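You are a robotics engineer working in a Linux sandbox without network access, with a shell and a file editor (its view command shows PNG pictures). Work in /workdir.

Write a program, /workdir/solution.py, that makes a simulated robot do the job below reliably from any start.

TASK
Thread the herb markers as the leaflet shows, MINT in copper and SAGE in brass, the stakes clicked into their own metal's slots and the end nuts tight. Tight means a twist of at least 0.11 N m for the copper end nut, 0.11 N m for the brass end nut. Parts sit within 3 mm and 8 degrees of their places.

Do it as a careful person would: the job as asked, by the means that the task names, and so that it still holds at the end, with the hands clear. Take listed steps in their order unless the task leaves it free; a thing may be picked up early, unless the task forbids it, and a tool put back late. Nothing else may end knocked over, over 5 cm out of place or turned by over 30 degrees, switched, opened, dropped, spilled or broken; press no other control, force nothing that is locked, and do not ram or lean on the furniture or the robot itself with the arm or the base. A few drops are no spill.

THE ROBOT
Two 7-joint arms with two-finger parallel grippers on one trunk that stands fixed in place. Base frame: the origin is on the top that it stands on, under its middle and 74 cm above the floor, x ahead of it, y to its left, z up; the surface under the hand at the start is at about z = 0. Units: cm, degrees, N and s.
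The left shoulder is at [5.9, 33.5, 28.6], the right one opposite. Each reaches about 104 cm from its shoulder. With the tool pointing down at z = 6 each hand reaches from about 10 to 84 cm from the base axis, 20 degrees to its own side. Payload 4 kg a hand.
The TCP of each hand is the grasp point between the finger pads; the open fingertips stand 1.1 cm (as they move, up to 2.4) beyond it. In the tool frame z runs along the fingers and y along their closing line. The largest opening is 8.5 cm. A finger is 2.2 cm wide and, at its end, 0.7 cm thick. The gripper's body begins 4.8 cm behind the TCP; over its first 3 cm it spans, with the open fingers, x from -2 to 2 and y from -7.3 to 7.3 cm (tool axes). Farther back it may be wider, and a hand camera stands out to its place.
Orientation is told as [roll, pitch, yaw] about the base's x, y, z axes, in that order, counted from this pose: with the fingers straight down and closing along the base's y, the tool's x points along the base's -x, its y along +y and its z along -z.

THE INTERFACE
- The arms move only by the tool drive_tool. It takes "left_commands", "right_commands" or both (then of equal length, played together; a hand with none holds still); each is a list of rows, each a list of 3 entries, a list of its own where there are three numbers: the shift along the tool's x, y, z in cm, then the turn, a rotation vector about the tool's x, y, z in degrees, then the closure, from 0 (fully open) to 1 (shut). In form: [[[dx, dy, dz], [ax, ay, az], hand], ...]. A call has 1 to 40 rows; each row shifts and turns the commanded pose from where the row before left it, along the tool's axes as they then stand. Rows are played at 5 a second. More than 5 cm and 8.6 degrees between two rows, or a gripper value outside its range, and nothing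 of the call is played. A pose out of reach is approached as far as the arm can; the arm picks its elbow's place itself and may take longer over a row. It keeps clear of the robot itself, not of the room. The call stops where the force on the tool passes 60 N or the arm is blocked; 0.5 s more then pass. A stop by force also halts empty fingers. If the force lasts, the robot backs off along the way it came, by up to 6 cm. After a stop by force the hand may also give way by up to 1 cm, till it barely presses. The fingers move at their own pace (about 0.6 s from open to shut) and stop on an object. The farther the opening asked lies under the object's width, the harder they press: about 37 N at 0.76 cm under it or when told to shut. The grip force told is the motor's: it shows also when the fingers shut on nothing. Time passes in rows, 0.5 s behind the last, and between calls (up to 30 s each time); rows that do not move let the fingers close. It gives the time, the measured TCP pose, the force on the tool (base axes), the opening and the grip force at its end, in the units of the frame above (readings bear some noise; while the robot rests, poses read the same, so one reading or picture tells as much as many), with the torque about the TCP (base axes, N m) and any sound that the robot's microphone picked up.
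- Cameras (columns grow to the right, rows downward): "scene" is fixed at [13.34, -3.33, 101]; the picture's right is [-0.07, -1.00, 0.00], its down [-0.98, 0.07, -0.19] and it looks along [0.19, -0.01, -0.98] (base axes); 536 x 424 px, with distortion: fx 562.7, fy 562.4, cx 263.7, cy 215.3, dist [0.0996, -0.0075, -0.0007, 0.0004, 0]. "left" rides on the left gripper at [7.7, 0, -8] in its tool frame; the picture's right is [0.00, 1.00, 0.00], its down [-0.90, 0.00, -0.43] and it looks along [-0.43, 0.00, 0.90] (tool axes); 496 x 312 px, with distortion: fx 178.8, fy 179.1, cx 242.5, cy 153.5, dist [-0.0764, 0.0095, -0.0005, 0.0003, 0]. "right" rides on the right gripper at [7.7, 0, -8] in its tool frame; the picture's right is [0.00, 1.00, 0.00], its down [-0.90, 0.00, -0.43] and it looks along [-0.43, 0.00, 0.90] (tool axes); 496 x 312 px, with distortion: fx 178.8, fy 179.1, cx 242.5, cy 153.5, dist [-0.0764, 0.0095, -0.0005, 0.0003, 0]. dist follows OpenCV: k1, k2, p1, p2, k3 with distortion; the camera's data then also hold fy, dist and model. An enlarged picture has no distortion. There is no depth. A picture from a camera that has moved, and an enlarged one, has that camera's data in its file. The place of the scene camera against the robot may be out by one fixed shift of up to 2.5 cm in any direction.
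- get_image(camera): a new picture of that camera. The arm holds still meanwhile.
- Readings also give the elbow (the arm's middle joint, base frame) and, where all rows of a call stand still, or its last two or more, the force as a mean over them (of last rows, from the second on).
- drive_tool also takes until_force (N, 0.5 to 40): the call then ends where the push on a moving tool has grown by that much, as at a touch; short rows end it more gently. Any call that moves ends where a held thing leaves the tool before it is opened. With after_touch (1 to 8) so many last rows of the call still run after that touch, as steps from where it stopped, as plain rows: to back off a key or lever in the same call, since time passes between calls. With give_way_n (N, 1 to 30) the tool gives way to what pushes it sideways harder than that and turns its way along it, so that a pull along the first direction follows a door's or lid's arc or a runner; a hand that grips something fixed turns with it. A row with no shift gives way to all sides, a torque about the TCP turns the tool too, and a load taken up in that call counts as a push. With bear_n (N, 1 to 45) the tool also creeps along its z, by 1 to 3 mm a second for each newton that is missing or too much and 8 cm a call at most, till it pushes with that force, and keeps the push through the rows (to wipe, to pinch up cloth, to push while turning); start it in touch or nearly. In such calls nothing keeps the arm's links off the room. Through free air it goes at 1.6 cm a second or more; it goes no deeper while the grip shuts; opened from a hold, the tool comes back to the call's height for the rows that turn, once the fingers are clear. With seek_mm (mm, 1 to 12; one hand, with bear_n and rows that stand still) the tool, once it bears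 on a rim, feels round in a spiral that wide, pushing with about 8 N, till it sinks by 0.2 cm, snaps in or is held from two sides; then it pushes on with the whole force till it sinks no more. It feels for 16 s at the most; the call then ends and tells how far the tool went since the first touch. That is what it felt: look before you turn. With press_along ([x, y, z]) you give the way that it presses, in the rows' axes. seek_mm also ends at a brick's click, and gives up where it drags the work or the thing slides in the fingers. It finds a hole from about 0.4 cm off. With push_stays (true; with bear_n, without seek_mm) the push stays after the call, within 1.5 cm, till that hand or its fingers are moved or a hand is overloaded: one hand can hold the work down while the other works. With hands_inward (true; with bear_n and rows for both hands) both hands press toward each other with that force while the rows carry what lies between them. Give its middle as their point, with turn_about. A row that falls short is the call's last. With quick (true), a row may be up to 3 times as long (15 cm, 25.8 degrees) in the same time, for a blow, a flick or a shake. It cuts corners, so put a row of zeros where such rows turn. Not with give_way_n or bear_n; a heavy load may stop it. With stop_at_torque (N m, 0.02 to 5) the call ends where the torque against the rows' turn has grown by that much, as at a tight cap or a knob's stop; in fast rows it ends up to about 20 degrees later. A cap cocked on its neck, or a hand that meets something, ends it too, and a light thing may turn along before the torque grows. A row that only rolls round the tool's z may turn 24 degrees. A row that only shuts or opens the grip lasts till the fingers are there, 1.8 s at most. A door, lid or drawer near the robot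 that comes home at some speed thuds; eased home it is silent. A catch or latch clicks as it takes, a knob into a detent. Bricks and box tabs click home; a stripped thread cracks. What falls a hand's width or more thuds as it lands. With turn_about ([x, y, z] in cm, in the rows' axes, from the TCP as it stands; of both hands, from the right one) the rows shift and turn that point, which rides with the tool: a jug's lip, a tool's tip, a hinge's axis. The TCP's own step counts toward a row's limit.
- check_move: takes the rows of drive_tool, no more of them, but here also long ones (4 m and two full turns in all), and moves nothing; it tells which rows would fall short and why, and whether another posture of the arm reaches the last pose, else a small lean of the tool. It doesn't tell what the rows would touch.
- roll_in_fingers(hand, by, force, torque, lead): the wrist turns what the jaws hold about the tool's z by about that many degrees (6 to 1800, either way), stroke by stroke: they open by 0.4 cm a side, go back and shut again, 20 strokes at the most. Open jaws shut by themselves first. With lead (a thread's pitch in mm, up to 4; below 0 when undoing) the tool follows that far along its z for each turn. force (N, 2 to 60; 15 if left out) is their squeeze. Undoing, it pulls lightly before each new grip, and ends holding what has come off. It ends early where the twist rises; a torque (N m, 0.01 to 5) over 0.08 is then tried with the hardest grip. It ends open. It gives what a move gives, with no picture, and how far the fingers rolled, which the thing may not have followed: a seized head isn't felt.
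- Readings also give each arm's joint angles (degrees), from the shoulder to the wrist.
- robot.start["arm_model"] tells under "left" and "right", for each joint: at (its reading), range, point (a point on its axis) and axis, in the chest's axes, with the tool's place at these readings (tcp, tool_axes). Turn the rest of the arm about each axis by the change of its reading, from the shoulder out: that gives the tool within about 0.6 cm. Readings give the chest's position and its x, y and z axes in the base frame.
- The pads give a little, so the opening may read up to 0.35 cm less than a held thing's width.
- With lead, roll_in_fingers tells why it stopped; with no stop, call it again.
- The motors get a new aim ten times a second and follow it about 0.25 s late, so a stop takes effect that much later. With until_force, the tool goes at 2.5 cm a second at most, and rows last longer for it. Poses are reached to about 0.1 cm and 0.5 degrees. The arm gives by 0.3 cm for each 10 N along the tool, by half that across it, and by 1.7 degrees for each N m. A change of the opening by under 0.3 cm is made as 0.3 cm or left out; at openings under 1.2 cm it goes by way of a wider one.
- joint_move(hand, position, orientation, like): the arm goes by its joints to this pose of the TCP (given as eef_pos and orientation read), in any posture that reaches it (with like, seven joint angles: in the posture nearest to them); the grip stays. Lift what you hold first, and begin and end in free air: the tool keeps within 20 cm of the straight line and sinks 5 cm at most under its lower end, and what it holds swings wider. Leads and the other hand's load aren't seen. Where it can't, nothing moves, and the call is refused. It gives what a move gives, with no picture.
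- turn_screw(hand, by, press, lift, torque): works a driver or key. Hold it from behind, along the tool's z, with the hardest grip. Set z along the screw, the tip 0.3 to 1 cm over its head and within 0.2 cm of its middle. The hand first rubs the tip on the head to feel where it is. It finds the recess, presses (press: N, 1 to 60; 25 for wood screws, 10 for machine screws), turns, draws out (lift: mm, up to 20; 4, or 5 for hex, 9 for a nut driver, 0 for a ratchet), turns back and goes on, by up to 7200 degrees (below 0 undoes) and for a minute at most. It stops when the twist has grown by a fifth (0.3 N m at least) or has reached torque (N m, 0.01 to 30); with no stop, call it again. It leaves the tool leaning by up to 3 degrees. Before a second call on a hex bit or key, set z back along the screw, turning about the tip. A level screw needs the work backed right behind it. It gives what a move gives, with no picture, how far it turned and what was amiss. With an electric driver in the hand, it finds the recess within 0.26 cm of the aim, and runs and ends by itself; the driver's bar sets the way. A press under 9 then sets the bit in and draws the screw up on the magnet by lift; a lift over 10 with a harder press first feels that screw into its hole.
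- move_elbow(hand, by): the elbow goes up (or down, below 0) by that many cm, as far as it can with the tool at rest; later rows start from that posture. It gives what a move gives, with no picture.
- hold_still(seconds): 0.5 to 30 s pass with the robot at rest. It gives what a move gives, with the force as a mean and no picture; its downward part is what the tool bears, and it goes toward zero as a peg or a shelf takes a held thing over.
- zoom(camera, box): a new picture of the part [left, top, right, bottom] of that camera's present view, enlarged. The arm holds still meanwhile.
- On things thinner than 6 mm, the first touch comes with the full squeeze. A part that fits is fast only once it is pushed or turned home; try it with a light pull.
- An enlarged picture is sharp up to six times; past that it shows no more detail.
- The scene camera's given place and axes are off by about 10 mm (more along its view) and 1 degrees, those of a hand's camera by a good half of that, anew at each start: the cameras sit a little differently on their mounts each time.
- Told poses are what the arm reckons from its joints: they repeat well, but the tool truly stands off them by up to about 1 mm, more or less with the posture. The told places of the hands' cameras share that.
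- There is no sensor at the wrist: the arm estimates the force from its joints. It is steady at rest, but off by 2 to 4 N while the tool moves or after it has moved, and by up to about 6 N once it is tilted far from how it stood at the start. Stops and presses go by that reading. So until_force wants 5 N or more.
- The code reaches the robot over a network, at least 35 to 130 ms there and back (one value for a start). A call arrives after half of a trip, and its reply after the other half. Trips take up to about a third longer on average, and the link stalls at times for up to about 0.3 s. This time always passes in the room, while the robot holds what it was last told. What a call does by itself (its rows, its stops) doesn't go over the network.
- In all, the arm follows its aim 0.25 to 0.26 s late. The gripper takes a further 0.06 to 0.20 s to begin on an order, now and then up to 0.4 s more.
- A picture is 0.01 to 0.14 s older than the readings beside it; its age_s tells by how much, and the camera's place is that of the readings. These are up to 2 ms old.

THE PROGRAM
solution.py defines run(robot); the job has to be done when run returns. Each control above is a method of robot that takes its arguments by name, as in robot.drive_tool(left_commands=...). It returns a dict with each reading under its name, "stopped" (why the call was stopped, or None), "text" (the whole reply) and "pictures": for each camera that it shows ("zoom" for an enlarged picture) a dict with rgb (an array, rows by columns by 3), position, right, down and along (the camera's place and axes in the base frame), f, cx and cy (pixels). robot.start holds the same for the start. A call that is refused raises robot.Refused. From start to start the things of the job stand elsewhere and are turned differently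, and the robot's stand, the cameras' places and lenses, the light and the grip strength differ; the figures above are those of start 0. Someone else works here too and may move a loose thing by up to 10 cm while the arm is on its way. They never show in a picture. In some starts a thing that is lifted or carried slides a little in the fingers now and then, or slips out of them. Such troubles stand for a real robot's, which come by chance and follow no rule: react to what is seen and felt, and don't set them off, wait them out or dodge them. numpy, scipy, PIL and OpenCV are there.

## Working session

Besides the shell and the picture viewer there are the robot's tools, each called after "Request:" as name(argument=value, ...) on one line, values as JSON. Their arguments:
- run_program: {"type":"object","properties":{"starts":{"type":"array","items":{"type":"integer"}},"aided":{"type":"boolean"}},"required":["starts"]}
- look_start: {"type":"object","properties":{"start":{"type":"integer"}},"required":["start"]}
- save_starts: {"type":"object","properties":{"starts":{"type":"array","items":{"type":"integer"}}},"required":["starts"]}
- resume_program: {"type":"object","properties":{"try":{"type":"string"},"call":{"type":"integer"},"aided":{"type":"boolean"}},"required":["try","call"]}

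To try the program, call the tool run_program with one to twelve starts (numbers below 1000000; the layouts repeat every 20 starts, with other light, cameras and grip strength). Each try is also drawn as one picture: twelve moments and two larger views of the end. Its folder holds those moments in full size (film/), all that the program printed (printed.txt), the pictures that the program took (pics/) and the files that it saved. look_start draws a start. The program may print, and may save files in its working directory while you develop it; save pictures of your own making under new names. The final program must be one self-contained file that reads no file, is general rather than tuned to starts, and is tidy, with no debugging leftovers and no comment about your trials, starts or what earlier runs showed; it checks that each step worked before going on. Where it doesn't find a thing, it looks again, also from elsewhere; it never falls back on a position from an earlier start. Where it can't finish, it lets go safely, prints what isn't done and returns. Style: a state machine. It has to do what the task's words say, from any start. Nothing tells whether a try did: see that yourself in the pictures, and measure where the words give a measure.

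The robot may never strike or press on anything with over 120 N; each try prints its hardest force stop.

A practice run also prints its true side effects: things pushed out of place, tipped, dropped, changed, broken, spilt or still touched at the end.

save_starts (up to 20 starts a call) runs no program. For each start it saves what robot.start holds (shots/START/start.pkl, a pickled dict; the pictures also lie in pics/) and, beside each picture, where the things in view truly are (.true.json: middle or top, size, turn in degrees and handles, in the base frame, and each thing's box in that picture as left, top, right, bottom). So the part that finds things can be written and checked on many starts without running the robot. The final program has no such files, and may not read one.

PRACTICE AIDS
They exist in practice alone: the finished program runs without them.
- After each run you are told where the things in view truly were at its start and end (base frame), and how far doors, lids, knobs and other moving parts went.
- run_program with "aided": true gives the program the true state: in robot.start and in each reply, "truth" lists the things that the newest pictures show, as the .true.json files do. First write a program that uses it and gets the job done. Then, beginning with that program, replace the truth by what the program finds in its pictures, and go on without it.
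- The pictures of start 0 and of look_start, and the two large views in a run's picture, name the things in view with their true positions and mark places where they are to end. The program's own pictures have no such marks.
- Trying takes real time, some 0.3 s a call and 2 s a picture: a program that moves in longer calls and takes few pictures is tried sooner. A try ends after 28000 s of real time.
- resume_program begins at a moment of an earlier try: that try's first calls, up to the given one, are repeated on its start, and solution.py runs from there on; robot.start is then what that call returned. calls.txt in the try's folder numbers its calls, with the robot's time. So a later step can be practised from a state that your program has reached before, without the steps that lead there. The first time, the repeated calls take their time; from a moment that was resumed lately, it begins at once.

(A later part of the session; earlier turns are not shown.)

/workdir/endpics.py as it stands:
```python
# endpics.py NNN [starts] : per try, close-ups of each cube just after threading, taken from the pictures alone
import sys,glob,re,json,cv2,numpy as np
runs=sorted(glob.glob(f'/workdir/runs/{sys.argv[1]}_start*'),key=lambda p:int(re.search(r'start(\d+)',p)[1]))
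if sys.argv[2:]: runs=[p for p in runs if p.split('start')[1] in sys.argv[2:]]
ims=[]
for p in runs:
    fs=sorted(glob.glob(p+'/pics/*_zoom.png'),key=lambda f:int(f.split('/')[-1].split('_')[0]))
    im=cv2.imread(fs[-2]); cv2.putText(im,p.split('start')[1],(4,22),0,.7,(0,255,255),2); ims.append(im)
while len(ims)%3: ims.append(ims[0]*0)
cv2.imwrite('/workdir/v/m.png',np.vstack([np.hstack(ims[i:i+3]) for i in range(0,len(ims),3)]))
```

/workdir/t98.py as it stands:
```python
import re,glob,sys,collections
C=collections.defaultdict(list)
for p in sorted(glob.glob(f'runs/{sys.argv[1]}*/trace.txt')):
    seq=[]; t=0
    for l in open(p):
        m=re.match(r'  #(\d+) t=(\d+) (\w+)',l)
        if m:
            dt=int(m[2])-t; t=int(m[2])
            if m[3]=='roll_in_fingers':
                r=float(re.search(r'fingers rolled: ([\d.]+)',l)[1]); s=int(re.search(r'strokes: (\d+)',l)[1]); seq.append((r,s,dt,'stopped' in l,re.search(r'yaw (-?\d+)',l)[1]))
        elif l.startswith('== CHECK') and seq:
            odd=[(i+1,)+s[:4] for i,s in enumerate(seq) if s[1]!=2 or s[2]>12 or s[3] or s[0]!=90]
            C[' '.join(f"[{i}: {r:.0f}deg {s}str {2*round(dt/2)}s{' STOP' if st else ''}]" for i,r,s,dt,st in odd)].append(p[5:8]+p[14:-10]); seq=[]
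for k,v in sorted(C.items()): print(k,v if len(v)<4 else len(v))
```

```bash
cd /workdir && cat dev/k_bench.py dev/c_room.py
```

```text
# ---------------------------------------------------------------- what is known of the bench

WORKSPACE = [TABLE, Block.between((-50, 55, 0), (100, 90, 150))]
UNKNOWN = Block.between((10, -70, 0), (70, 70, 20))


class Spot:
    """Something bead-sized. Its kind and pose are known once it has been looked at closely."""

    def __init__(self, place, tint, contrast=1.0):
        self.place, self.tint, self.faintness = place, tint, max(1 - contrast / 0.3, 0)
        self.kind = self.frame = None
        self.looks, self.grasps = [], []

    def doubt(self, kind):
        """How unlikely it is that a closer look will show this kind of part."""
        return kind.unlike(self.tint) + 1.5 * self.faintness + 1.2 * len(self.looks) + 2.0 * (self.kind is not None)

    def block(self):
        if self.kind is None:
            return Block(pose(place=self.place), (0, 0, 0), 1.35)
        if self.kind.letter:
            return Block(self.frame, (0.8, 0.8, 0.8), 0.25)
        return Block(self.frame, (0, 0, self.kind.half - 0.5), self.kind.radius + 0.15)


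class Bench:
    """The things on the table; it tells the rig what is in the way of its arms and cameras."""

    def __init__(self, rig):
        self.rig, self.jig, self.leaflet, self.back_wall, self.cloths = rig, None, [], [], []
        self.boards, self.stakes, self.stacks, self.spots = {}, {}, {}, []
        rig.things = {"workspace": WORKSPACE, "unknown": [UNKNOWN]}

    def seat(self, metal):
        return self.jig @ pose(place=(SLOT_OFFSET if metal == "copper" else -SLOT_OFFSET, 0, 0))

    def stack_height(self, metal):
        return COLLAR + sum(2 * kind.half for kind in self.stacks[metal])

    def board_blocks(self, spare=0.0):
        return [Block.between((-x - spare, -y - spare, -5), (x + spare, y + spare, 0), self.boards[side])
                for side, (x, y) in BOARD_HALVES.items()]

    def publish(self):
        rails = [Block.between((x - 0.7, -1.3, 0), (x + 0.7, 8.7, 1.9), self.boards["right"]) for x in (4.5, -5.0)]
        jig = [Block.between((-8.15, -3.35, -JIG_TOP), (8.15, 3.35, 0), self.jig),
               Block.between((-9, -4.7, -JIG_TOP), (9, 4.7, 0.6 - JIG_TOP), self.jig)]
        things = {"workspace": WORKSPACE + self.back_wall, "boards": self.board_blocks(0.25), "rails": rails,
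                  "jig": jig, "leaflet": self.leaflet, "cloths": self.cloths}
        things.update({spot: [spot.block()] for spot in self.spots})
        for metal, frame in self.stakes.items():
            things[metal] = [Block.between((-0.7, -0.1, -BLADE), (0.7, 0.1, 0), frame, 0.2),
                             Block.between((0, 0, 0), (0, 0, ROD_TIP), frame, 0.45),
                             Block(frame @ pose(place=Z * COLLAR / 2), (0, 0, 0), 1.2)]
        for metal in self.stacks:
            things[metal] = [Block.between((0, 0, 0), (0, 0, ROD_TIP - 0.2), self.seat(metal), 0.3),
                             Block.between((-1, -1, 0), (1, 1, self.stack_height(metal)), self.seat(metal))]
        self.rig.things = things
        self.rig.screens = [Block.between((-7.9, -3.1, -JIG_TOP), (7.9, 3.1, -0.15), self.jig), *self.leaflet,
                            *(block for metal in self.stacks for block in things[metal])]

    def edge_distance(self, points):
        """How far points lie outside the nearer board, seen from above."""
        flat = np.asarray(points) * (1, 1, 0) - 2.5 * Z
        return np.min([block.distance(flat) for block in self.board_blocks()], axis=0)

    def floors(self, point):
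        """The heights of what a part at this place may lie on."""
        if point[2] > JIG_TOP:
            return [JIG_TOP]
        outside = self.edge_distance(point)
        return [0.0] if outside > 1.7 else [BOARD_TOP] if outside < -0.6 else [0.0, BOARD_TOP]

    # --- taking in pictures

    def find_fixtures(self, overviews, wide_views):
        jig, share = find_level(JIG, overviews, (8, -35), (60, 35), JIG_TOP, np.arange(0, 180, 3))
        if share < 0.65:
            raise Setback("the jig is not to be seen")
        self.jig = copper_first(jig, overviews)
        if not self.find_surroundings(overviews, wide_views):
            raise Setback("a board or the leaflet is not to be seen")

    def find_surroundings(self, overviews, wide_views):
        """Finds the boards, the leaflet and the cloths; tells whether they were to be seen."""
        boards = {side: find_board(side, overviews) for side in HANDS}
        leaflet, contrast = find_leaflet(wide_views)
        if min(share for _, share in boards.values()) < 0.6 or contrast < 0.08:
            return False
        self.boards = {side: frame for side, (frame, _) in boards.items()}
        self.leaflet = [Block.between((0, -21, 0), (20, 21, 30.6), leaflet, 0.5)]
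        self.back_wall = [Block.between((leaflet[0, 3] + 18, -150, 0), (150, 150, 150))]
        self.publish()
        self.cloths = [Heaps(overviews + wide_views, self.rig.screens + self.board_blocks())]
        self.publish()
        return True

    def track_jig(self, view):
        """Follows the jig in a new picture; gives how far a corner of it has moved, or None if it is not seen."""
        seeds = [self.jig @ pose(place=shift) for shift in grid((0, -0.35, 0.35), (0, -0.35, 0.35), [0])]
        jig, share = best_fit(JIG, seeds, [view], (0.3, 0.3, 0.001, 0.001, 0.001, 1), (0.25, 0.12, 0.06, 0.04))
        if share < JIG_MATCH:
            middle, yaws = self.jig[:2, 3], heading(self.jig[:3, 0]) + np.arange(-90, 90, 3)
            jig, share = find_level(JIG, [view], middle - 22, middle + 22, JIG_TOP, yaws)
            if share < 0.5:
                return None
        moved = np.linalg.norm(carry(jig, JIG_CORNERS) - carry(self.jig, JIG_CORNERS), axis=1).max()
        self.jig = jig
        self.publish()
        return moved

    def track_boards(self, view):
        for side, (x, y) in BOARD_HALVES.items():
            if view.shows(carry(self.boards[side], grid((-x, 0, x), (-y, 0, y), [0]))).mean() > 0.7:
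                frame, share = find_board(side, [view])
                if share > 0.7:
                    self.boards[side] = frame

    def note_stake(self, metal, frame):
        """Takes down where a loose stake lies; with no pose, its place is not known any more."""
        self.stakes.pop(metal, None)
        if frame is not None:
            self.stakes[metal] = frame
        self.publish()

    def take_in(self, view, middle, stake_height):
        """Brings the loose things up to date from an overview round a place."""
        low, high = np.maximum(middle[:2] - 32, LOW), np.minimum(middle[:2] + 32, HIGH)
        for metal in (metal for metal in WORDS if metal not in self.stacks):
            known, found = self.stakes.get(metal), stake_in(view, metal, low, high, stake_height)
            if known is None:
                self.note_stake(metal, found)
            elif found is None:
                self.note_stake(metal, None if view.shows(carry(known, STAKE_LINE)).all() else known)
            elif np.abs(carry(found, STAKE_ENDS) - carry(known, STAKE_ENDS)).max() > 2:
                self.note_stake(metal, found)
        solid = self.rig.blocks(but=("workspace", "boards", *self.spots))
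        fresh = []
        for place, colour, contrast in spots_in(view, low, high, 1.6):
            floor = max(self.floors(place))
            place = place + (view.place - place) * (floor + 1.2 - place[2]) / (view.place[2] - place[2]) - 0.3 * Z
            if min(block.distance(place + 0.6 * Z) for block in solid) > 0.45:
                fresh.append(Spot(place, tint_of(colour), contrast))
        for place, colour, _ in spots_in(view, self.jig[:2, 3] - 12, self.jig[:2, 3] + 12, JIG_TOP + 0.9):
            x, y, _ = np.abs(carry(inverse(self.jig), place))
            if x < 7.5 and y < 2.8 and np.hypot(x - SLOT_OFFSET, y) > 1.7:
                fresh.append(Spot(place, tint_of(colour), 0.0))
        kept = []
        for spot in self.spots:
            twins = [new for new in fresh if np.linalg.norm(new.place - spot.place) < 1.3]
            slanted = angle_between(view.place - spot.place, Z) > 24
            if twins and np.linalg.norm(twins[0].tint - spot.tint) < 0.25:
                fresh = [new for new in fresh if new not in twins]
                spot.faintness = min(spot.faintness, twins[0].faintness)
                kept.append(spot)
            elif not view.shows(spot.place + grid((-2, 0, 2), (-2, 0, 2), [0])).all():
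                kept.append(spot)
            elif slanted and np.linalg.norm(tint_at([view], spot.place + 0.3 * Z) - spot.tint) < 0.3:
                kept.append(spot)
        lying = [block for metal in self.stakes for block in self.rig.things[metal]]
        self.spots = [spot for spot in kept + fresh if all(block.distance(spot.place + Z) > 1.5 for block in lying)]
        self.publish()

    def likeliest(self, kind, patience):
        """The spot to try for a kind of part; with more patience, less likely ones are looked at, and more often."""
        known = [spot for spot in self.spots if spot.kind is kind]
        if known:
            return min(known, key=lambda spot: len(spot.grasps))
        open_spots = [spot for spot in self.spots if spot.doubt(kind) < 2.3 + patience]
        return min(open_spots, key=lambda spot: spot.doubt(kind), default=None)

    def identify(self, spot, views):
        floors = self.floors(spot.place)
        found = recognise(views, spot.place, spot.tint, floors)
        solid = [block for name in ("jig", *self.stacks) for block in self.rig.things[name]]
        if found and min(block.distance(found[1][:3, 3]) for block in solid) > 0.45:
            spot.kind, frame, level = found
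            depth = spot.kind.depth(frame[2, :3])
            if level:
                frame[2, 3] = min(floors, key=lambda floor: abs(floor + depth - frame[2, 3] - 0.1)) + depth
            spot.frame, spot.place = spot.kind.righted(frame, Z), frame[:3, 3]
            self.spots = [other for other in self.spots
                          if other is spot or np.linalg.norm(other.place - spot.place) > 2.0]
            self.publish()

    def add(self, spot):
        self.spots.append(spot)
        self.publish()

    def remove(self, spot):
        self.spots = [other for other in self.spots if other is not spot]
        self.publish()

    def free_places(self, near):
        """Places where a part can be put down and picked up again from straight above, with their costs."""
        places = grid(np.arange(14, 50, 2.0), np.arange(-42, 43, 2.0), [0.0])
        outside = self.edge_distance(places)
        places[outside < 0, 2] = BOARD_TOP
        room = np.min([block.distance(places + Z) for block in self.rig.blocks(but=("workspace", "boards"))], axis=0)
        from_jig = self.rig.things["jig"][0].distance(places + Z)
        from_arms = np.minimum(*(np.linalg.norm((places - self.rig.arms[h].shoulder)[:, :2], axis=1) for h in HANDS))
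        costs = np.linalg.norm((places - near)[:, :2], axis=1) / 25
        costs += np.maximum(5 - room, 0) / 2 + np.maximum(9 - from_jig, 0) / 3
        costs += np.maximum(3.5 - np.abs(outside), 0) / 2 + np.maximum(14 - TRUNK[1].distance(places + Z), 0) / 4
        costs[(room < 2.6) | (np.abs(outside) < 2.2) | (from_arms < 28)] = np.inf
        chosen = []
        while len(chosen) < 24 and np.isfinite(costs.min()):
            chosen.append((costs.min(), places[costs.argmin()]))
            costs[np.linalg.norm(places - chosen[-1][1], axis=1) < 4.5] = np.inf
        return chosen


# ---------------------------------------------------------------- room to move in

class Block:
    """A box with rounded edges; with zero sides it is a capsule or a ball."""

    def __init__(self, frame, half, radius=0.0):
        self.frame, self.half, self.radius = frame, np.array(half, float), radius

    @classmethod
    def between(cls, low, high, frame=np.eye(4), radius=0.0):
        low, high = np.array(low, float), np.array(high, float)
        return cls(frame @ pose(place=(low + high) / 2), np.abs(high - low) / 2, radius)

    @classmethod
    def capsule(cls, a, b, radius):
        a, b = np.array(a, float), np.array(b, float)
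        return cls(pose(swing(Z, b - a), (a + b) / 2), (0, 0, np.linalg.norm(b - a) / 2), radius)

    def moved(self, frame):
        return Block(frame @ self.frame, self.half, self.radius)

    def distance(self, points):
        over = np.abs((points - self.frame[:3, 3]) @ self.frame[:3, :3]) - self.half
        return np.linalg.norm(np.maximum(over, 0), axis=-1) + np.minimum(over.max(axis=-1), 0) - self.radius

    def hides(self, eye, points):
        """Which of the points lie behind or in this block as seen from the eye."""
        back, half = inverse(self.frame), self.half + self.radius
        start = carry(back, eye)
        rays = carry(back, points) - start
        rays[np.abs(rays) < 1e-9] = 1e-9
        a, b = (-half - start) / rays, (half - start) / rays
        enters, leaves = np.minimum(a, b).max(axis=-1), np.maximum(a, b).min(axis=-1)
        return (enters < leaves) & (enters < 1) & (leaves > 0)


OPEN = 8.5
PAD_HALF, PAD_THICK = 1.1, 0.75
PALM = -4.8
CAMERA = np.array([7.7, 0.0, -8.0])


def fingertip(gap):
    """How far the fingertips stand beyond the TCP at an opening."""
    return 5.7 * np.sqrt(1 - (gap / 11.4 - 0.105) ** 2) - 3.28


def hand_balls(gap):
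    """The hand as rows of x, y, z and radius in the tool frame."""
    tip, inner = fingertip(gap), gap / 2
    pad = grid(np.linspace(-PAD_HALF, PAD_HALF, 5), (inner, inner + PAD_THICK),
               tip - np.array([0, 0.4, 0.9, 1.5, 2.2, 3.0]), [0.0])
    knuckle, elbow = np.array([0, inner + 1.1, tip - 4.3, 1.1]), np.array([0, 4.6 + 0.15 * gap, -6.5, 1.5])
    link = np.linspace(knuckle, elbow, 4)
    half = np.vstack([pad, link + (0.7, 0, 0, 0), link - (0.7, 0, 0, 0),
                      [(0, 1.2, -6.9, 2.1), (0, 3.4, -7.5, 2.1), (6.0, 2.4, -15.7, 2.8)]])
    body = [(8.4, 0, -9.9, 2.4), (5.5, 0, -11, 2.0), (-3.6, 0, -10.5, 2.2), (0, 0, -11.5, 4.1)]
    wrist = [(0, 0, z, 4.6) for z in (-16, -21, -26)]
    return np.vstack([half, half * (1, -1, 1, 1), body, wrist])


def hand_blocks(gap):
    """The hand and wrist as an obstacle for the other arm."""
    tip, outer = fingertip(gap), gap / 2 + PAD_THICK
    return [Block.between((-PAD_HALF, -outer, tip), (PAD_HALF, outer, tip - 3.5)),
            Block.between((-1, -outer - 1.5, tip - 4.2), (1, outer + 1.5, -5), radius=1.0),
            Block.between((-1, -6.3, -5.5), (1, 6.3, -9), radius=1.0),
            Block.between((0, -2.5, -10), (8.4, 2.5, -16), radius=2.5), Block.capsule((0, 0, -11), (0, 0, -31), 5)]


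def hand_screens(gap):
    """Blocks that cover what the hand hides from its own camera."""
    tip, inner = fingertip(gap), gap / 2
    blocks = [Block.between((-2.1, -7.5, -10), (2.1, 7.5, PALM + 0.1))]
    for side in (1, -1):
        blocks += [Block.between((-1.17, side * (inner + 0.04), tip + 0.07), (1.17, side * (inner + 0.9), tip - 3.8)),
                   Block.between((-2.0, side * (inner - 0.1), tip - 3.7), (2.0, side * (inner + 4.5), PALM))]
    return blocks


def clearance(balls, blocks):
    """The least distance from rows of balls (the last two axes) to any of the blocks."""
    gaps = [(block.distance(balls[..., :3]) - balls[..., 3]).min(axis=-1) for block in blocks]
    return np.min(gaps, axis=0) if gaps else np.full(balls.shape[:-2], 99.0)


def place_balls(frames, balls):
    frames = np.asarray(frames).reshape(-1, 4, 4)
    centres = balls[:, :3] @ frames[:, :3, :3].transpose(0, 2, 1) + frames[:, None, :3, 3]
    return np.concatenate([centres, np.broadcast_to(balls[:, 3:], centres.shape[:2] + (1,))], axis=-1)


def arm_balls(arm, joints):
    """The outer half of the upper arm, the forearm and the wrist, for rows of joint angles."""
    elbows, wrists, _ = arm.forward(joints)
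    upper = np.linspace((arm.shoulder + elbows) / 2, elbows, 4, axis=1)
    centres = np.concatenate([upper, np.linspace(elbows, wrists, 7, axis=1)[:, 1:]], axis=1)
    return np.concatenate([centres, np.full(centres.shape[:2] + (1,), 5.5)], axis=-1)


TABLE = Block.between((-60, -150, -20), (150, 150, 0))
TRUNK = [Block.capsule((-2, 0, 0), (-2, 0, 110), 4.0), Block.between((-10, -4.5, 0), (7, 4.5, 13))]
```

View /workdir/runs/037_start54/film.png

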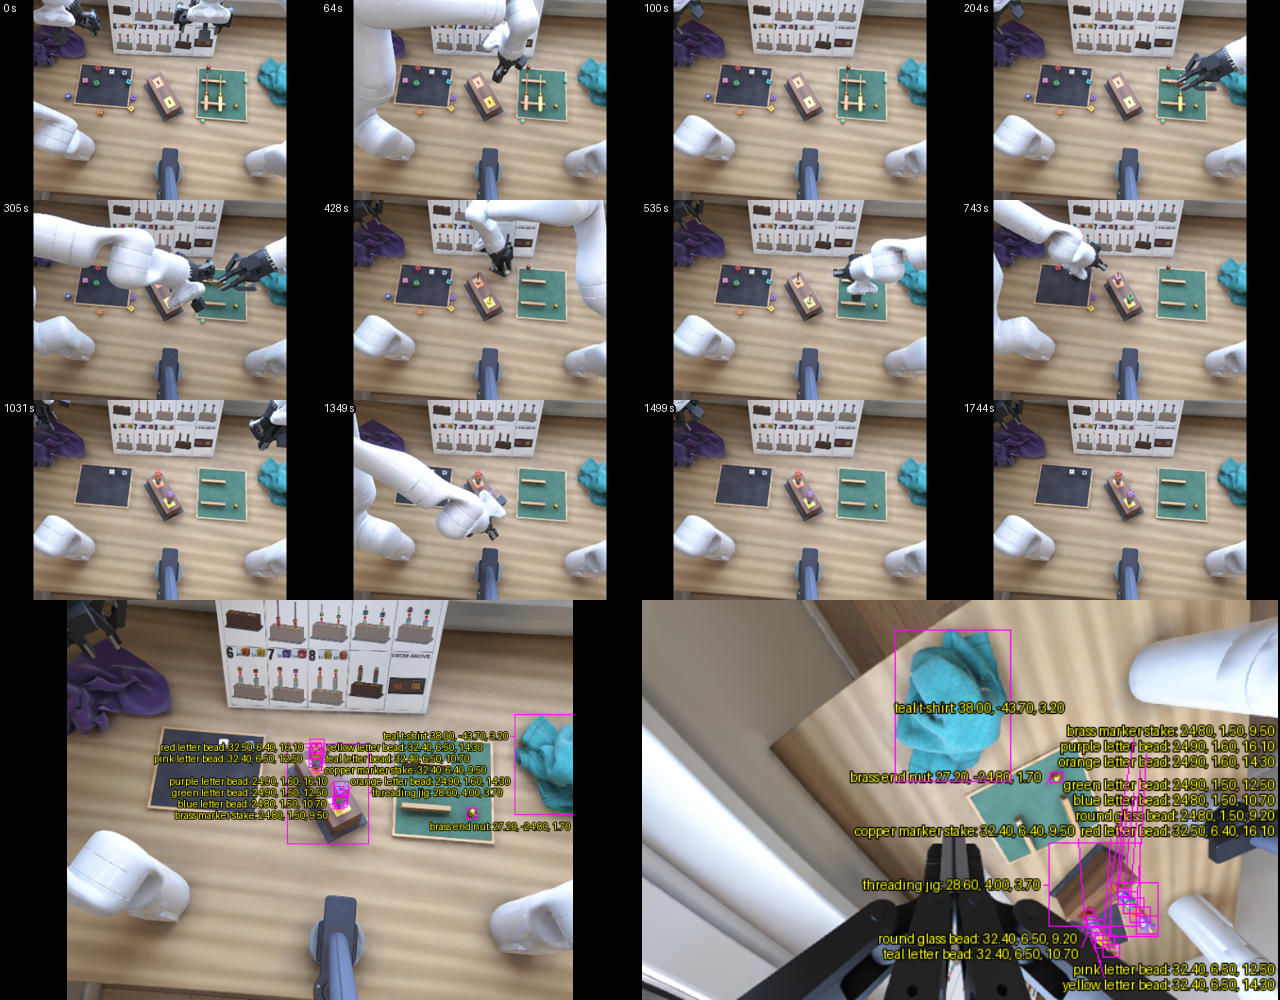

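Request:
run_program(starts=[119,120,121,122,123,124,125,126,127])

```text
start 119: the program ran to its end; ended at 1556 s after 657 calls; force stops 0; side effects: none; picture: runs/039_start119/film.png
truly, at the start (base frame, cm): threading jig middle [28.4, -12.0, 3.7], turned 6.0 degrees; round glass bead middle [26.8, -43.8, 1.4], turned 140.0 degrees; teal letter bead middle [37.2, 7.5, 0.9], turned -62.0 degrees; pink letter bead middle [22.9, 4.7, 1.7], turned -157.0 degrees; yellow letter bead middle [19.0, 1.1, 0.9], turned 65.0 degrees; red letter bead middle [25.5, 18.8, 1.7], turned -16.0 degrees; round glass bead middle [16.0, -31.8, 0.6], turned -115.0 degrees; blue letter bead middle [35.3, 1.5, 1.3], turned 48.0 degrees; green letter bead middle [27.7, 13.3, 1.7], turned -164.0 degrees; orange letter bead middle [38.2, 13.0, 0.9], turned 152.0 degrees; purple letter bead middle [26.5, 25.8, 0.9], turned 89.0 degrees; copper marker stake middle [28.0, -28.5, 2.8], turned -90.0 degrees; copper end nut middle [38.4, -45.8, 0.9], turned -107.0 degrees; brass marker stake middle [28.0, -34.0, 2.8], turned -90.0 degrees; brass end nut middle [17.0, -43.7, 1.7], turned -6.0 degrees; leaflet middle [52.3, -2.4, 13.3], turned -94.0 degrees
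truly, at the end (base frame, cm): threading jig middle [28.4, -12.0, 3.7], turned 7.0 degrees; round glass bead middle [23.9, -12.6, 9.2], turned 162.0 degrees; teal letter bead middle [23.8, -12.5, 10.7], turned -83.0 degrees; pink letter bead middle [23.9, -12.6, 12.5], turned -173.0 degrees; yellow letter bead middle [23.8, -12.6, 14.3], turned 98.0 degrees; red letter bead middle [23.9, -12.6, 16.1], turned 8.0 degrees; round glass bead middle [32.8, -11.5, 9.2], turned -163.0 degrees; blue letter bead middle [32.9, -11.4, 10.7], turned 96.0 degrees; green letter bead middle [32.8, -11.5, 12.5], turned -173.0 degrees; orange letter bead middle [32.9, -11.4, 14.3], turned 7.0 degrees; purple letter bead middle [32.8, -11.4, 16.1], turned 98.0 degrees; copper marker stake middle [23.9, -12.6, 9.5], turned 6.0 degrees; copper end nut middle [23.9, -12.6, 17.9], turned 52.0 degrees; brass marker stake middle [32.8, -11.5, 9.5], turned 6.0 degrees; brass end nut middle [32.8, -11.5, 17.9], turned -175.0 degrees; purple cloth middle [41.7, 38.4, 1.6], its own corners [[38.3, 49.6, 0.1], [32.9, 36.1, 1.3], [39.1, 22.6, 2.2], [52.8, 40.7, 0.1]], 37% lying open
PICK_PART: there is no way to grasp the glass bead

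start 120: the program ran to its end; ended at 1338 s after 567 calls; force stops 0; side effects: none; picture: runs/039_start120/film.png
truly, at the start (base frame, cm): threading jig middle [38.7, -6.2, 3.7], turned 1.0 degrees; round glass bead middle [48.5, -35.2, 1.4], turned 125.0 degrees; teal letter bead middle [38.1, 18.9, 1.7], turned 172.0 degrees; pink letter bead middle [31.5, 16.4, 1.7], turned 53.0 degrees; yellow letter bead middle [33.8, 6.4, 1.3], turned 43.0 degrees; red letter bead middle [28.1, 22.8, 1.7], turned 85.0 degrees; round glass bead middle [37.9, -18.6, 0.6], turned -98.0 degrees; blue letter bead middle [46.9, 6.8, 0.9], turned 118.0 degrees; green letter bead middle [32.1, 11.6, 1.7], turned -154.0 degrees; orange letter bead middle [36.8, 15.0, 1.7], turned -122.0 degrees; purple letter bead middle [34.5, 27.4, 1.7], turned 97.0 degrees; copper marker stake middle [38.0, -23.5, 2.8], turned -90.0 degrees; copper end nut middle [43.4, -18.7, 0.9], turned -30.0 degrees; brass marker stake middle [38.0, -29.0, 2.8], turned -90.0 degrees; brass end nut middle [25.5, -29.9, 0.9], turned 120.0 degrees; white letter bead middle [42.4, 15.9, 1.7], turned -87.0 degrees
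truly, at the end (base frame, cm): threading jig middle [38.7, -6.2, 3.7], turned 1.0 degrees; round glass bead middle [43.3, -6.1, 9.2], turned 118.0 degrees; teal letter bead middle [34.2, -6.4, 10.7], turned -178.0 degrees; pink letter bead middle [34.3, -6.3, 12.5], turned 91.0 degrees; yellow letter bead middle [34.2, -6.4, 14.3], turned 2.0 degrees; red letter bead middle [34.3, -6.4, 16.1], turned 92.0 degrees; round glass bead middle [34.3, -6.3, 9.2], turned -98.0 degrees; blue letter bead middle [43.2, -6.2, 10.7], turned 91.0 degrees; green letter bead middle [43.3, -6.1, 12.5], turned -89.0 degrees; orange letter bead middle [43.3, -6.1, 14.3], turned -88.0 degrees; purple letter bead middle [43.3, -6.1, 16.1], turned 93.0 degrees; copper marker stake middle [34.2, -6.3, 9.5], turned 1.0 degrees; copper end nut middle [34.2, -6.3, 17.9], turned -84.0 degrees; brass marker stake middle [43.2, -6.1, 9.5], turned 2.0 degrees; brass end nut middle [43.2, -6.1, 17.9], turned 92.0 degrees; teal t-shirt middle [43.0, -53.7, 3.2], its own corners (two of the hem, then the upper outer ends) [[43.5, -61.6, 0.1], [42.6, -54.4, 0.1], [52.8, -48.7, 0.1], [35.3, -59.2, 0.1]], the middle of its top edge [45.2, -45.3, 0.5], 20% lying open

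start 121: the program ran to its end; ended at 1585 s after 691 calls; force stops 0; side effects: none; picture: runs/039_start121/film.png
truly, at the start (base frame, cm): threading jig middle [27.6, -6.2, 3.7], turned 82.0 degrees; round glass bead middle [21.2, -33.1, 1.4], turned 96.0 degrees; teal letter bead middle [22.9, 29.2, 1.7], turned 6.0 degrees; pink letter bead middle [29.2, 10.3, 1.7], turned -99.0 degrees; yellow letter bead middle [20.7, 13.2, 1.7], turned -41.0 degrees; red letter bead middle [15.1, 29.5, 0.9], turned 77.0 degrees; round glass bead middle [21.1, -18.6, 0.6], turned 133.0 degrees; blue letter bead middle [32.3, 24.9, 1.7], turned 3.0 degrees; green letter bead middle [27.4, 19.3, 1.7], turned 120.0 degrees; orange letter bead middle [18.1, 21.5, 1.7], turned -6.0 degrees; purple letter bead middle [37.3, 23.1, 1.2], turned 24.0 degrees; copper marker stake middle [28.0, -23.5, 2.8], turned -90.0 degrees; copper end nut middle [35.5, -33.6, 1.7], turned -143.0 degrees; brass marker stake middle [28.0, -29.0, 2.8], turned -90.0 degrees; brass end nut middle [25.6, -38.4, 1.7], turned -51.0 degrees; leaflet middle [52.4, 4.6, 13.3], turned -89.0 degrees
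truly, at the end (base frame, cm): threading jig middle [27.6, -6.3, 3.7], turned 82.0 degrees; round glass bead middle [28.2, -1.8, 9.2], turned 84.0 degrees; teal letter bead middle [27.0, -10.8, 10.7], turned -97.0 degrees; pink letter bead middle [26.9, -10.7, 12.5], turned -97.0 degrees; yellow letter bead middle [27.0, -10.7, 14.3], turned -7.0 degrees; red letter bead middle [27.0, -10.7, 16.1], turned -97.0 degrees; round glass bead middle [27.0, -10.7, 9.2], turned 82.0 degrees; blue letter bead middle [28.2, -1.9, 10.7], turned -8.0 degrees; green letter bead middle [28.2, -1.8, 12.5], turned 83.0 degrees; orange letter bead middle [28.2, -1.9, 14.3], turned 173.0 degrees; purple letter bead middle [28.2, -1.9, 16.1], turned -7.0 degrees; copper marker stake middle [27.0, -10.7, 9.5], turned 82.0 degrees; copper end nut middle [27.0, -10.7, 17.9], turned 54.0 degrees; brass marker stake middle [28.2, -1.8, 9.5], turned 82.0 degrees; brass end nut middle [28.2, -1.8, 17.9], turned 83.0 degrees; purple cloth middle [41.7, 43.4, 1.6], its own corners [[38.3, 54.6, 0.1], [32.9, 41.1, 1.3], [39.1, 27.6, 2.2], [52.8, 45.7, 0.1]], 37% lying open
PICK_PART: it has slipped out of the fingers

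start 122: the program ran to its end; ended at 1678 s after 728 calls; force stops 0; side effects: none; picture: runs/039_start122/film.png
truly, at the start (base frame, cm): threading jig middle [23.5, -5.4, 3.7], turned -136.0 degrees; round glass bead middle [18.8, -33.2, 1.4], turned 25.0 degrees; teal letter bead middle [33.6, 20.0, 0.9], turned 70.0 degrees; pink letter bead middle [20.2, 19.5, 1.7], turned -95.0 degrees; yellow letter bead middle [28.5, 25.7, 1.7], turned -163.0 degrees; red letter bead middle [25.2, 21.1, 1.7], turned -96.0 degrees; blue letter bead middle [13.6, 10.0, 1.7], turned -137.0 degrees; green letter bead middle [24.1, 30.9, 1.2], turned -161.0 degrees; orange letter bead middle [22.0, 14.9, 1.7], turned -117.0 degrees; purple letter bead middle [11.7, 13.6, 0.9], turned -4.0 degrees; copper marker stake middle [23.0, -23.5, 2.8], turned -90.0 degrees; copper end nut middle [20.8, -38.3, 1.7], turned 6.0 degrees; brass marker stake middle [23.0, -29.0, 2.8], turned -90.0 degrees; brass end nut middle [21.1, -17.9, 0.8], turned -11.0 degrees; leaflet middle [46.8, -0.1, 13.3], turned -90.0 degrees; teal t-shirt middle [28.0, -53.7, 3.2], its own corners (two of the hem, then the upper outer ends) [[28.5, -61.6, 0.1], [27.6, -54.4, 0.1], [37.8, -48.7, 0.1], [20.3, -59.2, 0.1]], the middle of its top edge [30.2, -45.3, 0.5], 20% lying open
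truly, at the end (base frame, cm): threading jig middle [23.5, -5.5, 3.7], turned -136.0 degrees; round glass bead middle [26.8, -2.4, 9.2], turned -2.0 degrees; teal letter bead middle [26.8, -2.4, 10.7], turned -137.0 degrees; pink letter bead middle [26.8, -2.4, 12.5], turned -46.0 degrees; yellow letter bead middle [26.8, -2.4, 14.3], turned -135.0 degrees; red letter bead middle [26.8, -2.4, 16.1], turned -45.0 degrees; round glass bead middle [20.2, -8.6, 9.2], turned -22.0 degrees; blue letter bead middle [20.2, -8.6, 10.7], turned -135.0 degrees; green letter bead middle [20.2, -8.6, 12.5], turned 45.0 degrees; orange letter bead middle [20.2, -8.6, 14.3], turned -134.0 degrees; purple letter bead middle [20.2, -8.6, 16.1], turned 45.0 degrees; copper marker stake middle [26.8, -2.4, 9.5], turned 44.0 degrees; copper end nut middle [26.8, -2.4, 17.9], turned -159.0 degrees; brass marker stake middle [20.3, -8.6, 9.5], turned 44.0 degrees; brass end nut middle [20.3, -8.6, 17.9], turned -176.0 degrees; purple cloth middle [36.7, 43.4, 1.6], its own corners [[33.3, 54.6, 0.1], [27.9, 41.1, 1.3], [34.1, 27.6, 2.2], [47.8, 45.7, 0.1]], 37% lying open

start 123: the program ran to its end; ended at 1465 s after 643 calls; force stops 0; side effects: none; picture: runs/039_start123/film.png
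truly, at the start (base frame, cm): threading jig middle [30.3, 0.3, 3.7], turned 54.0 degrees; round glass bead middle [42.3, -36.3, 0.6], turned 81.0 degrees; teal letter bead middle [39.4, 25.6, 1.7], turned -124.0 degrees; pink letter bead middle [20.9, 28.4, 0.9], turned -100.0 degrees; yellow letter bead middle [33.9, 30.0, 1.7], turned -174.0 degrees; red letter bead middle [25.4, 19.5, 1.7], turned -17.0 degrees; round glass bead middle [26.0, -36.4, 0.6], turned -95.0 degrees; blue letter bead middle [26.5, 15.2, 1.7], turned 167.0 degrees; green letter bead middle [35.1, 36.7, 0.9], turned 177.0 degrees; orange letter bead middle [25.3, 36.1, 0.9], turned 155.0 degrees; purple letter bead middle [32.5, 21.2, 1.7], turned -51.0 degrees; copper marker stake middle [33.0, -18.5, 2.8], turned -90.0 degrees; copper end nut middle [24.0, -29.9, 1.7], turned -153.0 degrees; brass marker stake middle [33.0, -24.0, 2.8], turned -90.0 degrees; brass end nut middle [24.3, -13.6, 0.9], turned -146.0 degrees; white letter bead middle [37.4, 20.9, 1.7], turned -87.0 degrees
truly, at the end (base frame, cm): threading jig middle [30.3, 0.3, 3.7], turned 54.0 degrees; round glass bead middle [33.0, 3.9, 9.2], turned 127.0 degrees; teal letter bead middle [27.7, -3.4, 10.7], turned -127.0 degrees; pink letter bead middle [27.7, -3.3, 12.5], turned 54.0 degrees; yellow letter bead middle [27.7, -3.4, 14.3], turned 144.0 degrees; red letter bead middle [27.7, -3.3, 16.1], turned -36.0 degrees; round glass bead middle [27.6, -3.3, 9.2], turned -45.0 degrees; blue letter bead middle [33.0, 3.8, 10.7], turned 143.0 degrees; green letter bead middle [33.0, 3.9, 12.5], turned 143.0 degrees; orange letter bead middle [33.1, 3.9, 14.3], turned 144.0 degrees; purple letter bead middle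 [33.1, 3.9, 16.1], turned -36.0 degrees; copper marker stake middle [27.7, -3.4, 9.5], turned 54.0 degrees; copper end nut middle [27.7, -3.4, 17.9], turned 1.0 degrees; brass marker stake middle [33.0, 3.9, 9.5], turned 54.0 degrees; brass end nut middle [33.0, 3.9, 17.9], turned 172.0 degrees; teal t-shirt middle [38.0, -48.7, 3.2], its own corners (two of the hem, then the upper outer ends) [[38.4, -56.6, 0.1], [37.6, -49.4, 0.1], [47.8, -43.8, 0.1], [30.3, -54.2, 0.1]], the middle of its top edge [40.2, -40.3, 0.5], 20% lying open
SET_DOWN: it has slipped out of the fingers

start 124: the program ran to its end; ended at 1980 s after 833 calls; force stops 0; side effects: none; picture: runs/039_start124/film.png
truly, at the start (base frame, cm): threading jig middle [29.8, -10.8, 3.7], turned 164.0 degrees; round glass bead middle [16.1, -23.7, 0.6], turned 12.0 degrees; teal letter bead middle [37.1, 6.6, 0.9], turned -100.0 degrees; pink letter bead middle [26.9, 10.7, 1.7], turned -98.0 degrees; yellow letter bead middle [37.4, 17.9, 0.9], turned 31.0 degrees; red letter bead middle [26.9, 16.4, 1.7], turned -109.0 degrees; round glass bead middle [23.8, -34.5, 1.4], turned -112.0 degrees; blue letter bead middle [21.2, 10.5, 1.7], turned -6.0 degrees; orange letter bead middle [16.9, 11.1, 1.3], turned 49.0 degrees; purple letter bead middle [17.2, 19.2, 1.4], turned -139.0 degrees; copper marker stake middle [28.3, -25.2, 2.8], turned -90.0 degrees; copper end nut middle [34.3, -41.2, 1.7], turned -32.0 degrees; brass marker stake middle [28.3, -30.7, 2.8], turned -90.0 degrees; brass end nut middle [43.0, -34.7, 0.8], turned -145.0 degrees; leaflet middle [52.0, -6.1, 13.3], turned -91.0 degrees; teal t-shirt middle [33.0, -53.7, 3.2], its own corners (two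 of the hem, then the upper outer ends) [[33.4, -61.6, 0.1], [32.6, -54.4, 0.1], [42.8, -48.8, 0.1], [25.3, -59.2, 0.1]], the middle of its top edge [35.2, -45.3, 0.5], 20% lying open
truly, at the end (base frame, cm): threading jig middle [29.8, -10.8, 3.7], turned 164.0 degrees; round glass bead middle [25.5, -9.6, 9.2], turned 56.0 degrees; teal letter bead middle [34.2, -12.0, 10.7], turned -105.0 degrees; pink letter bead middle [34.2, -12.1, 12.5], turned -105.0 degrees; yellow letter bead middle [34.2, -12.0, 14.3], turned -14.0 degrees; red letter bead middle [34.2, -12.1, 16.1], turned -105.0 degrees; round glass bead middle [34.1, -12.0, 9.2], turned -115.0 degrees; blue letter bead middle [25.5, -9.6, 10.7], turned 73.0 degrees; green letter bead middle [25.5, -9.6, 12.5], turned -16.0 degrees; orange letter bead middle [25.5, -9.6, 14.3], turned 164.0 degrees; purple letter bead middle [25.5, -9.6, 16.1], turned -17.0 degrees; copper marker stake middle [34.1, -12.0, 9.5], turned -16.0 degrees; copper end nut middle [34.1, -12.0, 17.9], turned -144.0 degrees; brass marker stake middle [25.5, -9.5, 9.5], turned -13.0 degrees; brass end nut middle [25.5, -9.5, 17.9], turned -93.0 degrees; purple cloth middle [41.8, 43.3, 1.6], its own corners [[38.3, 54.5, 0.1], [32.9, 41.1, 1.3], [39.1, 27.6, 2.2], [52.8, 45.7, 0.1]], 37% lying open
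PICK_PART: the T bead is not where it was

start 125: the program ran to its end; ended at 1694 s after 751 calls; force stops 0; side effects: none; picture: runs/039_start125/film.png
truly, at the start (base frame, cm): threading jig middle [25.1, -1.9, 3.7], turned -52.0 degrees; round glass bead middle [18.4, -27.7, 1.4], turned -69.0 degrees; teal letter bead middle [28.6, 32.6, 1.7], turned 36.0 degrees; pink letter bead middle [23.7, 34.0, 1.7], turned 62.0 degrees; yellow letter bead middle [24.4, 14.7, 1.7], turned -157.0 degrees; red letter bead middle [38.1, 16.5, 0.9], turned -71.0 degrees; round glass bead middle [15.6, -15.9, 0.9], turned 90.0 degrees; blue letter bead middle [17.5, 11.2, 0.9], turned -144.0 degrees; green letter bead middle [16.4, 19.5, 0.9], turned -62.0 degrees; orange letter bead middle [20.9, 23.7, 1.7], turned 125.0 degrees; purple letter bead middle [19.4, 14.9, 1.7], turned -108.0 degrees; copper marker stake middle [28.0, -18.5, 2.8], turned -90.0 degrees; copper end nut middle [29.2, -36.6, 0.8], turned -177.0 degrees; brass marker stake middle [28.0, -24.0, 2.8], turned -90.0 degrees; white letter bead middle [32.4, 20.9, 1.7], turned -87.0 degrees; grey letter bead middle [32.4, 15.7, 1.7], turned -80.0 degrees
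truly, at the end (base frame, cm): threading jig middle [25.2, -1.8, 3.7], turned -53.0 degrees; round glass bead middle [22.4, 1.8, 9.2], turned -153.0 degrees; teal letter bead middle [22.5, 1.8, 10.7], turned -54.0 degrees; pink letter bead middle [22.4, 1.8, 12.5], turned 39.0 degrees; yellow letter bead middle [22.4, 1.8, 14.3], turned -140.0 degrees; red letter bead middle [22.4, 1.8, 16.1], turned -52.0 degrees; round glass bead middle [27.9, -5.3, 9.2], turned 158.0 degrees; blue letter bead middle [28.0, -5.3, 10.7], turned -143.0 degrees; green letter bead middle [27.9, -5.4, 12.5], turned -53.0 degrees; orange letter bead middle [27.9, -5.3, 14.3], turned 128.0 degrees; purple letter bead middle [27.9, -5.3, 16.1], turned -52.0 degrees; copper marker stake middle [22.5, 1.8, 9.5], turned -53.0 degrees; copper end nut middle [22.5, 1.8, 17.9], turned 55.0 degrees; brass marker stake middle [27.9, -5.4, 9.5], turned -51.0 degrees; brass end nut middle [27.9, -5.4, 17.9], turned -98.0 degrees; teal t-shirt middle [33.0, -48.7, 3.2], its own corners (two of the hem, then the upper outer ends) [[33.5, -56.6, 0.1], [32.6, -49.4, 0.1], [42.8, -43.7, 0.1], [25.3, -54.2, 0.1]], the middle of its top edge [35.2, -40.3, 0.5], 20% lying open

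start 126: the program ran to its end; ended at 1440 s after 630 calls; force stops 0; side effects: none; picture: runs/039_start126/film.png
truly, at the start (base frame, cm): threading jig middle [35.1, -7.4, 3.7], turned -97.0 degrees; round glass bead middle [34.7, -39.4, 1.4], turned -30.0 degrees; teal letter bead middle [31.4, 26.1, 1.7], turned -123.0 degrees; pink letter bead middle [21.7, 14.7, 0.9], turned 72.0 degrees; yellow letter bead middle [42.9, 10.8, 0.9], turned -80.0 degrees; red letter bead middle [31.4, 5.5, 0.9], turned -33.0 degrees; round glass bead middle [20.1, -25.3, 0.9], turned 77.0 degrees; blue letter bead middle [25.3, 6.3, 0.9], turned -170.0 degrees; green letter bead middle [34.6, 31.0, 0.9], turned -56.0 degrees; orange letter bead middle [24.2, 28.6, 1.7], turned 155.0 degrees; purple letter bead middle [25.7, 13.9, 1.7], turned 1.0 degrees; copper marker stake middle [33.0, -23.5, 2.8], turned -90.0 degrees; copper end nut middle [30.0, -32.4, 1.7], turned -75.0 degrees; brass marker stake middle [33.0, -29.0, 2.8], turned -90.0 degrees; brass end nut middle [42.1, -39.9, 1.7], turned -104.0 degrees; green bead board middle [32.9, -30.0, 1.3], turned -90.0 degrees
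truly, at the end (base frame, cm): threading jig middle [35.2, -7.4, 3.7], turned -97.0 degrees; round glass bead middle [34.7, -11.8, 9.2], turned 2.0 degrees; teal letter bead middle [35.8, -2.9, 10.7], turned 172.0 degrees; pink letter bead middle [35.8, -2.9, 12.5], turned 83.0 degrees; yellow letter bead middle [35.8, -2.9, 14.3], turned -7.0 degrees; red letter bead middle [35.8, -2.9, 16.1], turned -6.0 degrees; round glass bead middle [35.9, -2.9, 9.2], turned 167.0 degrees; blue letter bead middle [34.7, -11.9, 10.7], turned 173.0 degrees; green letter bead middle [34.6, -11.9, 12.5], turned -97.0 degrees; orange letter bead middle [34.7, -11.9, 14.3], turned 174.0 degrees; purple letter bead middle [34.7, -11.9, 16.1], turned -6.0 degrees; copper marker stake middle [35.8, -2.9, 9.5], turned 83.0 degrees; copper end nut middle [35.8, -2.9, 17.9], turned -27.0 degrees; brass marker stake middle [34.6, -11.9, 9.5], turned 81.0 degrees; brass end nut middle [34.6, -11.9, 17.9], turned -179.0 degrees; purple cloth middle [46.7, 43.4, 1.6], its own corners [[43.3, 54.6, 0.1], [37.9, 41.1, 1.3], [44.1, 27.6, 2.2], [57.8, 45.7, 0.1]], 37% lying open
PICK_PART: the fingers did not close on it

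start 127: the program ran to its end; ended at 1482 s after 638 calls; force stops 0; side effects: none; picture: runs/039_start127/film.png
truly, at the start (base frame, cm): threading jig middle [39.2, 0.6, 3.7], turned -156.0 degrees; round glass bead middle [43.8, -13.9, 0.6], turned 57.0 degrees; teal letter bead middle [45.7, 24.3, 1.7], turned -138.0 degrees; pink letter bead middle [26.6, 21.3, 0.9], turned 84.0 degrees; yellow letter bead middle [31.7, 15.8, 1.7], turned -78.0 degrees; red letter bead middle [27.6, 13.3, 1.4], turned -122.0 degrees; round glass bead middle [35.4, -15.0, 0.9], turned 177.0 degrees; blue letter bead middle [39.3, 9.8, 0.9], turned 13.0 degrees; green letter bead middle [38.7, 29.6, 1.7], turned -166.0 degrees; orange letter bead middle [34.5, 22.6, 1.7], turned 17.0 degrees; purple letter bead middle [34.6, 32.9, 1.7], turned 88.0 degrees; copper marker stake middle [38.6, -19.4, 2.8], turned -90.0 degrees; copper end nut middle [26.1, -18.4, 0.9], turned -3.0 degrees; brass marker stake middle [38.6, -24.9, 2.8], turned -90.0 degrees; brass end nut middle [42.5, -28.9, 1.7], turned 168.0 degrees; white letter bead middle [43.1, 20.2, 1.7], turned -88.0 degrees
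truly, at the end (base frame, cm): threading jig middle [39.3, 0.5, 3.7], turned -156.0 degrees; round glass bead middle [35.2, -1.4, 9.2], turned 70.0 degrees; teal letter bead middle [43.4, 2.3, 10.7], turned -156.0 degrees; pink letter bead middle [43.5, 2.3, 12.5], turned 24.0 degrees; yellow letter bead middle [43.5, 2.3, 14.3], turned -65.0 degrees; red letter bead middle [43.5, 2.3, 16.1], turned -71.0 degrees; round glass bead middle [43.4, 2.3, 9.2], turned 147.0 degrees; blue letter bead middle [35.2, -1.4, 10.7], turned 24.0 degrees; green letter bead middle [35.3, -1.3, 12.5], turned -156.0 degrees; orange letter bead middle [35.3, -1.4, 14.3], turned 24.0 degrees; purple letter bead middle [35.3, -1.4, 16.1], turned 24.0 degrees; copper marker stake middle [43.4, 2.4, 9.5], turned 24.0 degrees; copper end nut middle [43.4, 2.4, 17.9], turned 17.0 degrees; brass marker stake middle [35.2, -1.3, 9.5], turned 28.0 degrees; brass end nut middle [35.2, -1.3, 17.9], turned 91.0 degrees; teal t-shirt middle [43.0, -48.7, 3.2], its own corners (two of the hem, then the upper outer ends) [[43.4, -56.6, 0.1], [42.6, -49.4, 0.1], [52.8, -43.8, 0.1], [35.3, -54.2, 0.1]], the middle of its top edge [45.2, -40.3, 0.5], 20% lying open
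```

```bash
cd /workdir && python3 summ.py 039 | sed -E 's/ on_axisNone@[0-9]+//g' | cut -c1-330; python3 t98.py 039 | tail -12; python3 endpics.py 039
```

```text
039_start119: |CuSt |BrSt |gl |gl
   [PICK_PART@153: there is no way to grasp the glass bead] search@154 set_down@168 |E |T |G |N |A set_down@315 set_down@334 |I |S set_down@415 |M |CuNut set_down@484 |BrNut set_down@574 |
   peak MB 607 cpu 279
039_start120: |CuSt |BrSt |gl |gl |E |T |G |N |A |I seek[-0.24,0.1,-4.38] |S |M |CuNut |BrNut set_down@482 |
   peak MB 608 cpu 215
039_start121: |CuSt |BrSt |gl |gl set_down@172 |E |T set_down@241 |G |N unrec@298 search@303 |A set_down@343 |I |S |M set_down@444 set_down@464 |CuNut |BrNut
   <#589 8] stopped in row 4 (right hand): the held thing left the tool; the commanded pose is now the measured one>
   [PICK_PART@581: it has slipped out of the fingers] search@591 set_down@605 |
   peak MB 607 cpu 255
039_start122: |CuSt |BrSt |gl set_down@147 |gl set_down@190 |E |T set_down@262 set_down@284 set_down@303 |G slid@340(PICK [-0.05, 0.04, -0.29] 14.7) |N |A |I |S set_down@451 |M |CuNut set_down@526 |BrNut set_down@622 set_down@642 |
   peak MB 608 cpu 260
039_start123: |CuSt |BrSt |gl set_down@138 seek[-0.26,-0.08,-7.51] |gl |E |T |G set_down@264 |N set_down@312
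   <#316 3] stopped in row 2 (left hand): the held thing left the tool; the commanded pose is now the measured one>
   [SET_DOWN@312: it has slipped out of the fingers] search@318 |A set_down@360 |I |S |M |CuNut set_down@483 |BrNut |
   peak MB 607 cpu 226
039_start124: |CuSt |BrSt swung@105[0.55, -0.0, -0.15] swung@105[-0.33, 0.29, 0.43] |gl set_down@139 |gl unrec@171 search@175 unrec@186 unrec@200 unrec@205 search@215 unrec@218 unrec@223 search@228 unrec@232 unrec@236 unrec@240 unrec@244 search@250 unrec@253 unrec@257 search@261 unrec@264 unrec@268 unrec@277 unrec@282 unrec@286 
   [PICK_PART@426: the T bead is not where it was] search@429 |G set_down@464 |N |A slid@521(PICK [0.09, 0.01, -0.44] 2.0) |I |S slid@577(PICK [0.31, -0.02, -0.27] 11.5) set_down@586 set_down@604 |M |CuNut |BrNut set_down@748 |
   peak MB 601 cpu 378
039_start125: |CuSt |BrSt |gl set_down@141 |gl set_down@186 |E recheck@244 |T |G set_down@284 |N set_down@329 |A set_down@373 |I |S unrec@430 search@435 |M set_down@475 set_down@494 |CuNut set_down@545 set_down@565 |BrNut set_down@667 |
   peak MB 607 cpu 286
039_start126: |CuSt |BrSt |gl set_down@137 |gl
   [PICK_PART@173: the fingers did not close on it] search@181 |E seek[-0.07,0.33,-7.92] |T |G |N |A |I set_down@350 |S |M search@407 set_down@423 set_down@441 |CuNut |BrNut |
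   peak MB 607 cpu 220
039_start127: |CuSt |BrSt |gl set_down@145 |gl unrec@177 search@182 unrec@184 |E set_down@228 set_down@249 |T |G |N set_down@345 |A |I |S |M slid@463(PICK [0.02, -0.01, -0.31] 2.7) |CuNut |BrNut |
   peak MB 607 cpu 247
[21: 41deg 2str 14s STOP] ['039124']
[21: 42deg 2str 12s STOP] ['039123']
[21: 47deg 2str 14s STOP] ['039120']
[21: 62deg 3str 14s STOP] ['039122']
[21: 63deg 3str 12s STOP] ['039122', '039126']
[21: 63deg 3str 14s STOP] ['039119', '039121', '039127']
[21: 73deg 3str 16s STOP] ['039120']
[21: 76deg 3str 16s STOP] ['039119']
[21: 79deg 3str 16s STOP] ['039124']
[21: 90deg 3str 16s] [22: 22deg 2str 12s STOP] ['039125']
[22: 12deg 2str 12s STOP] ['039121']
[22: 2deg 2str 12s STOP] 4
```

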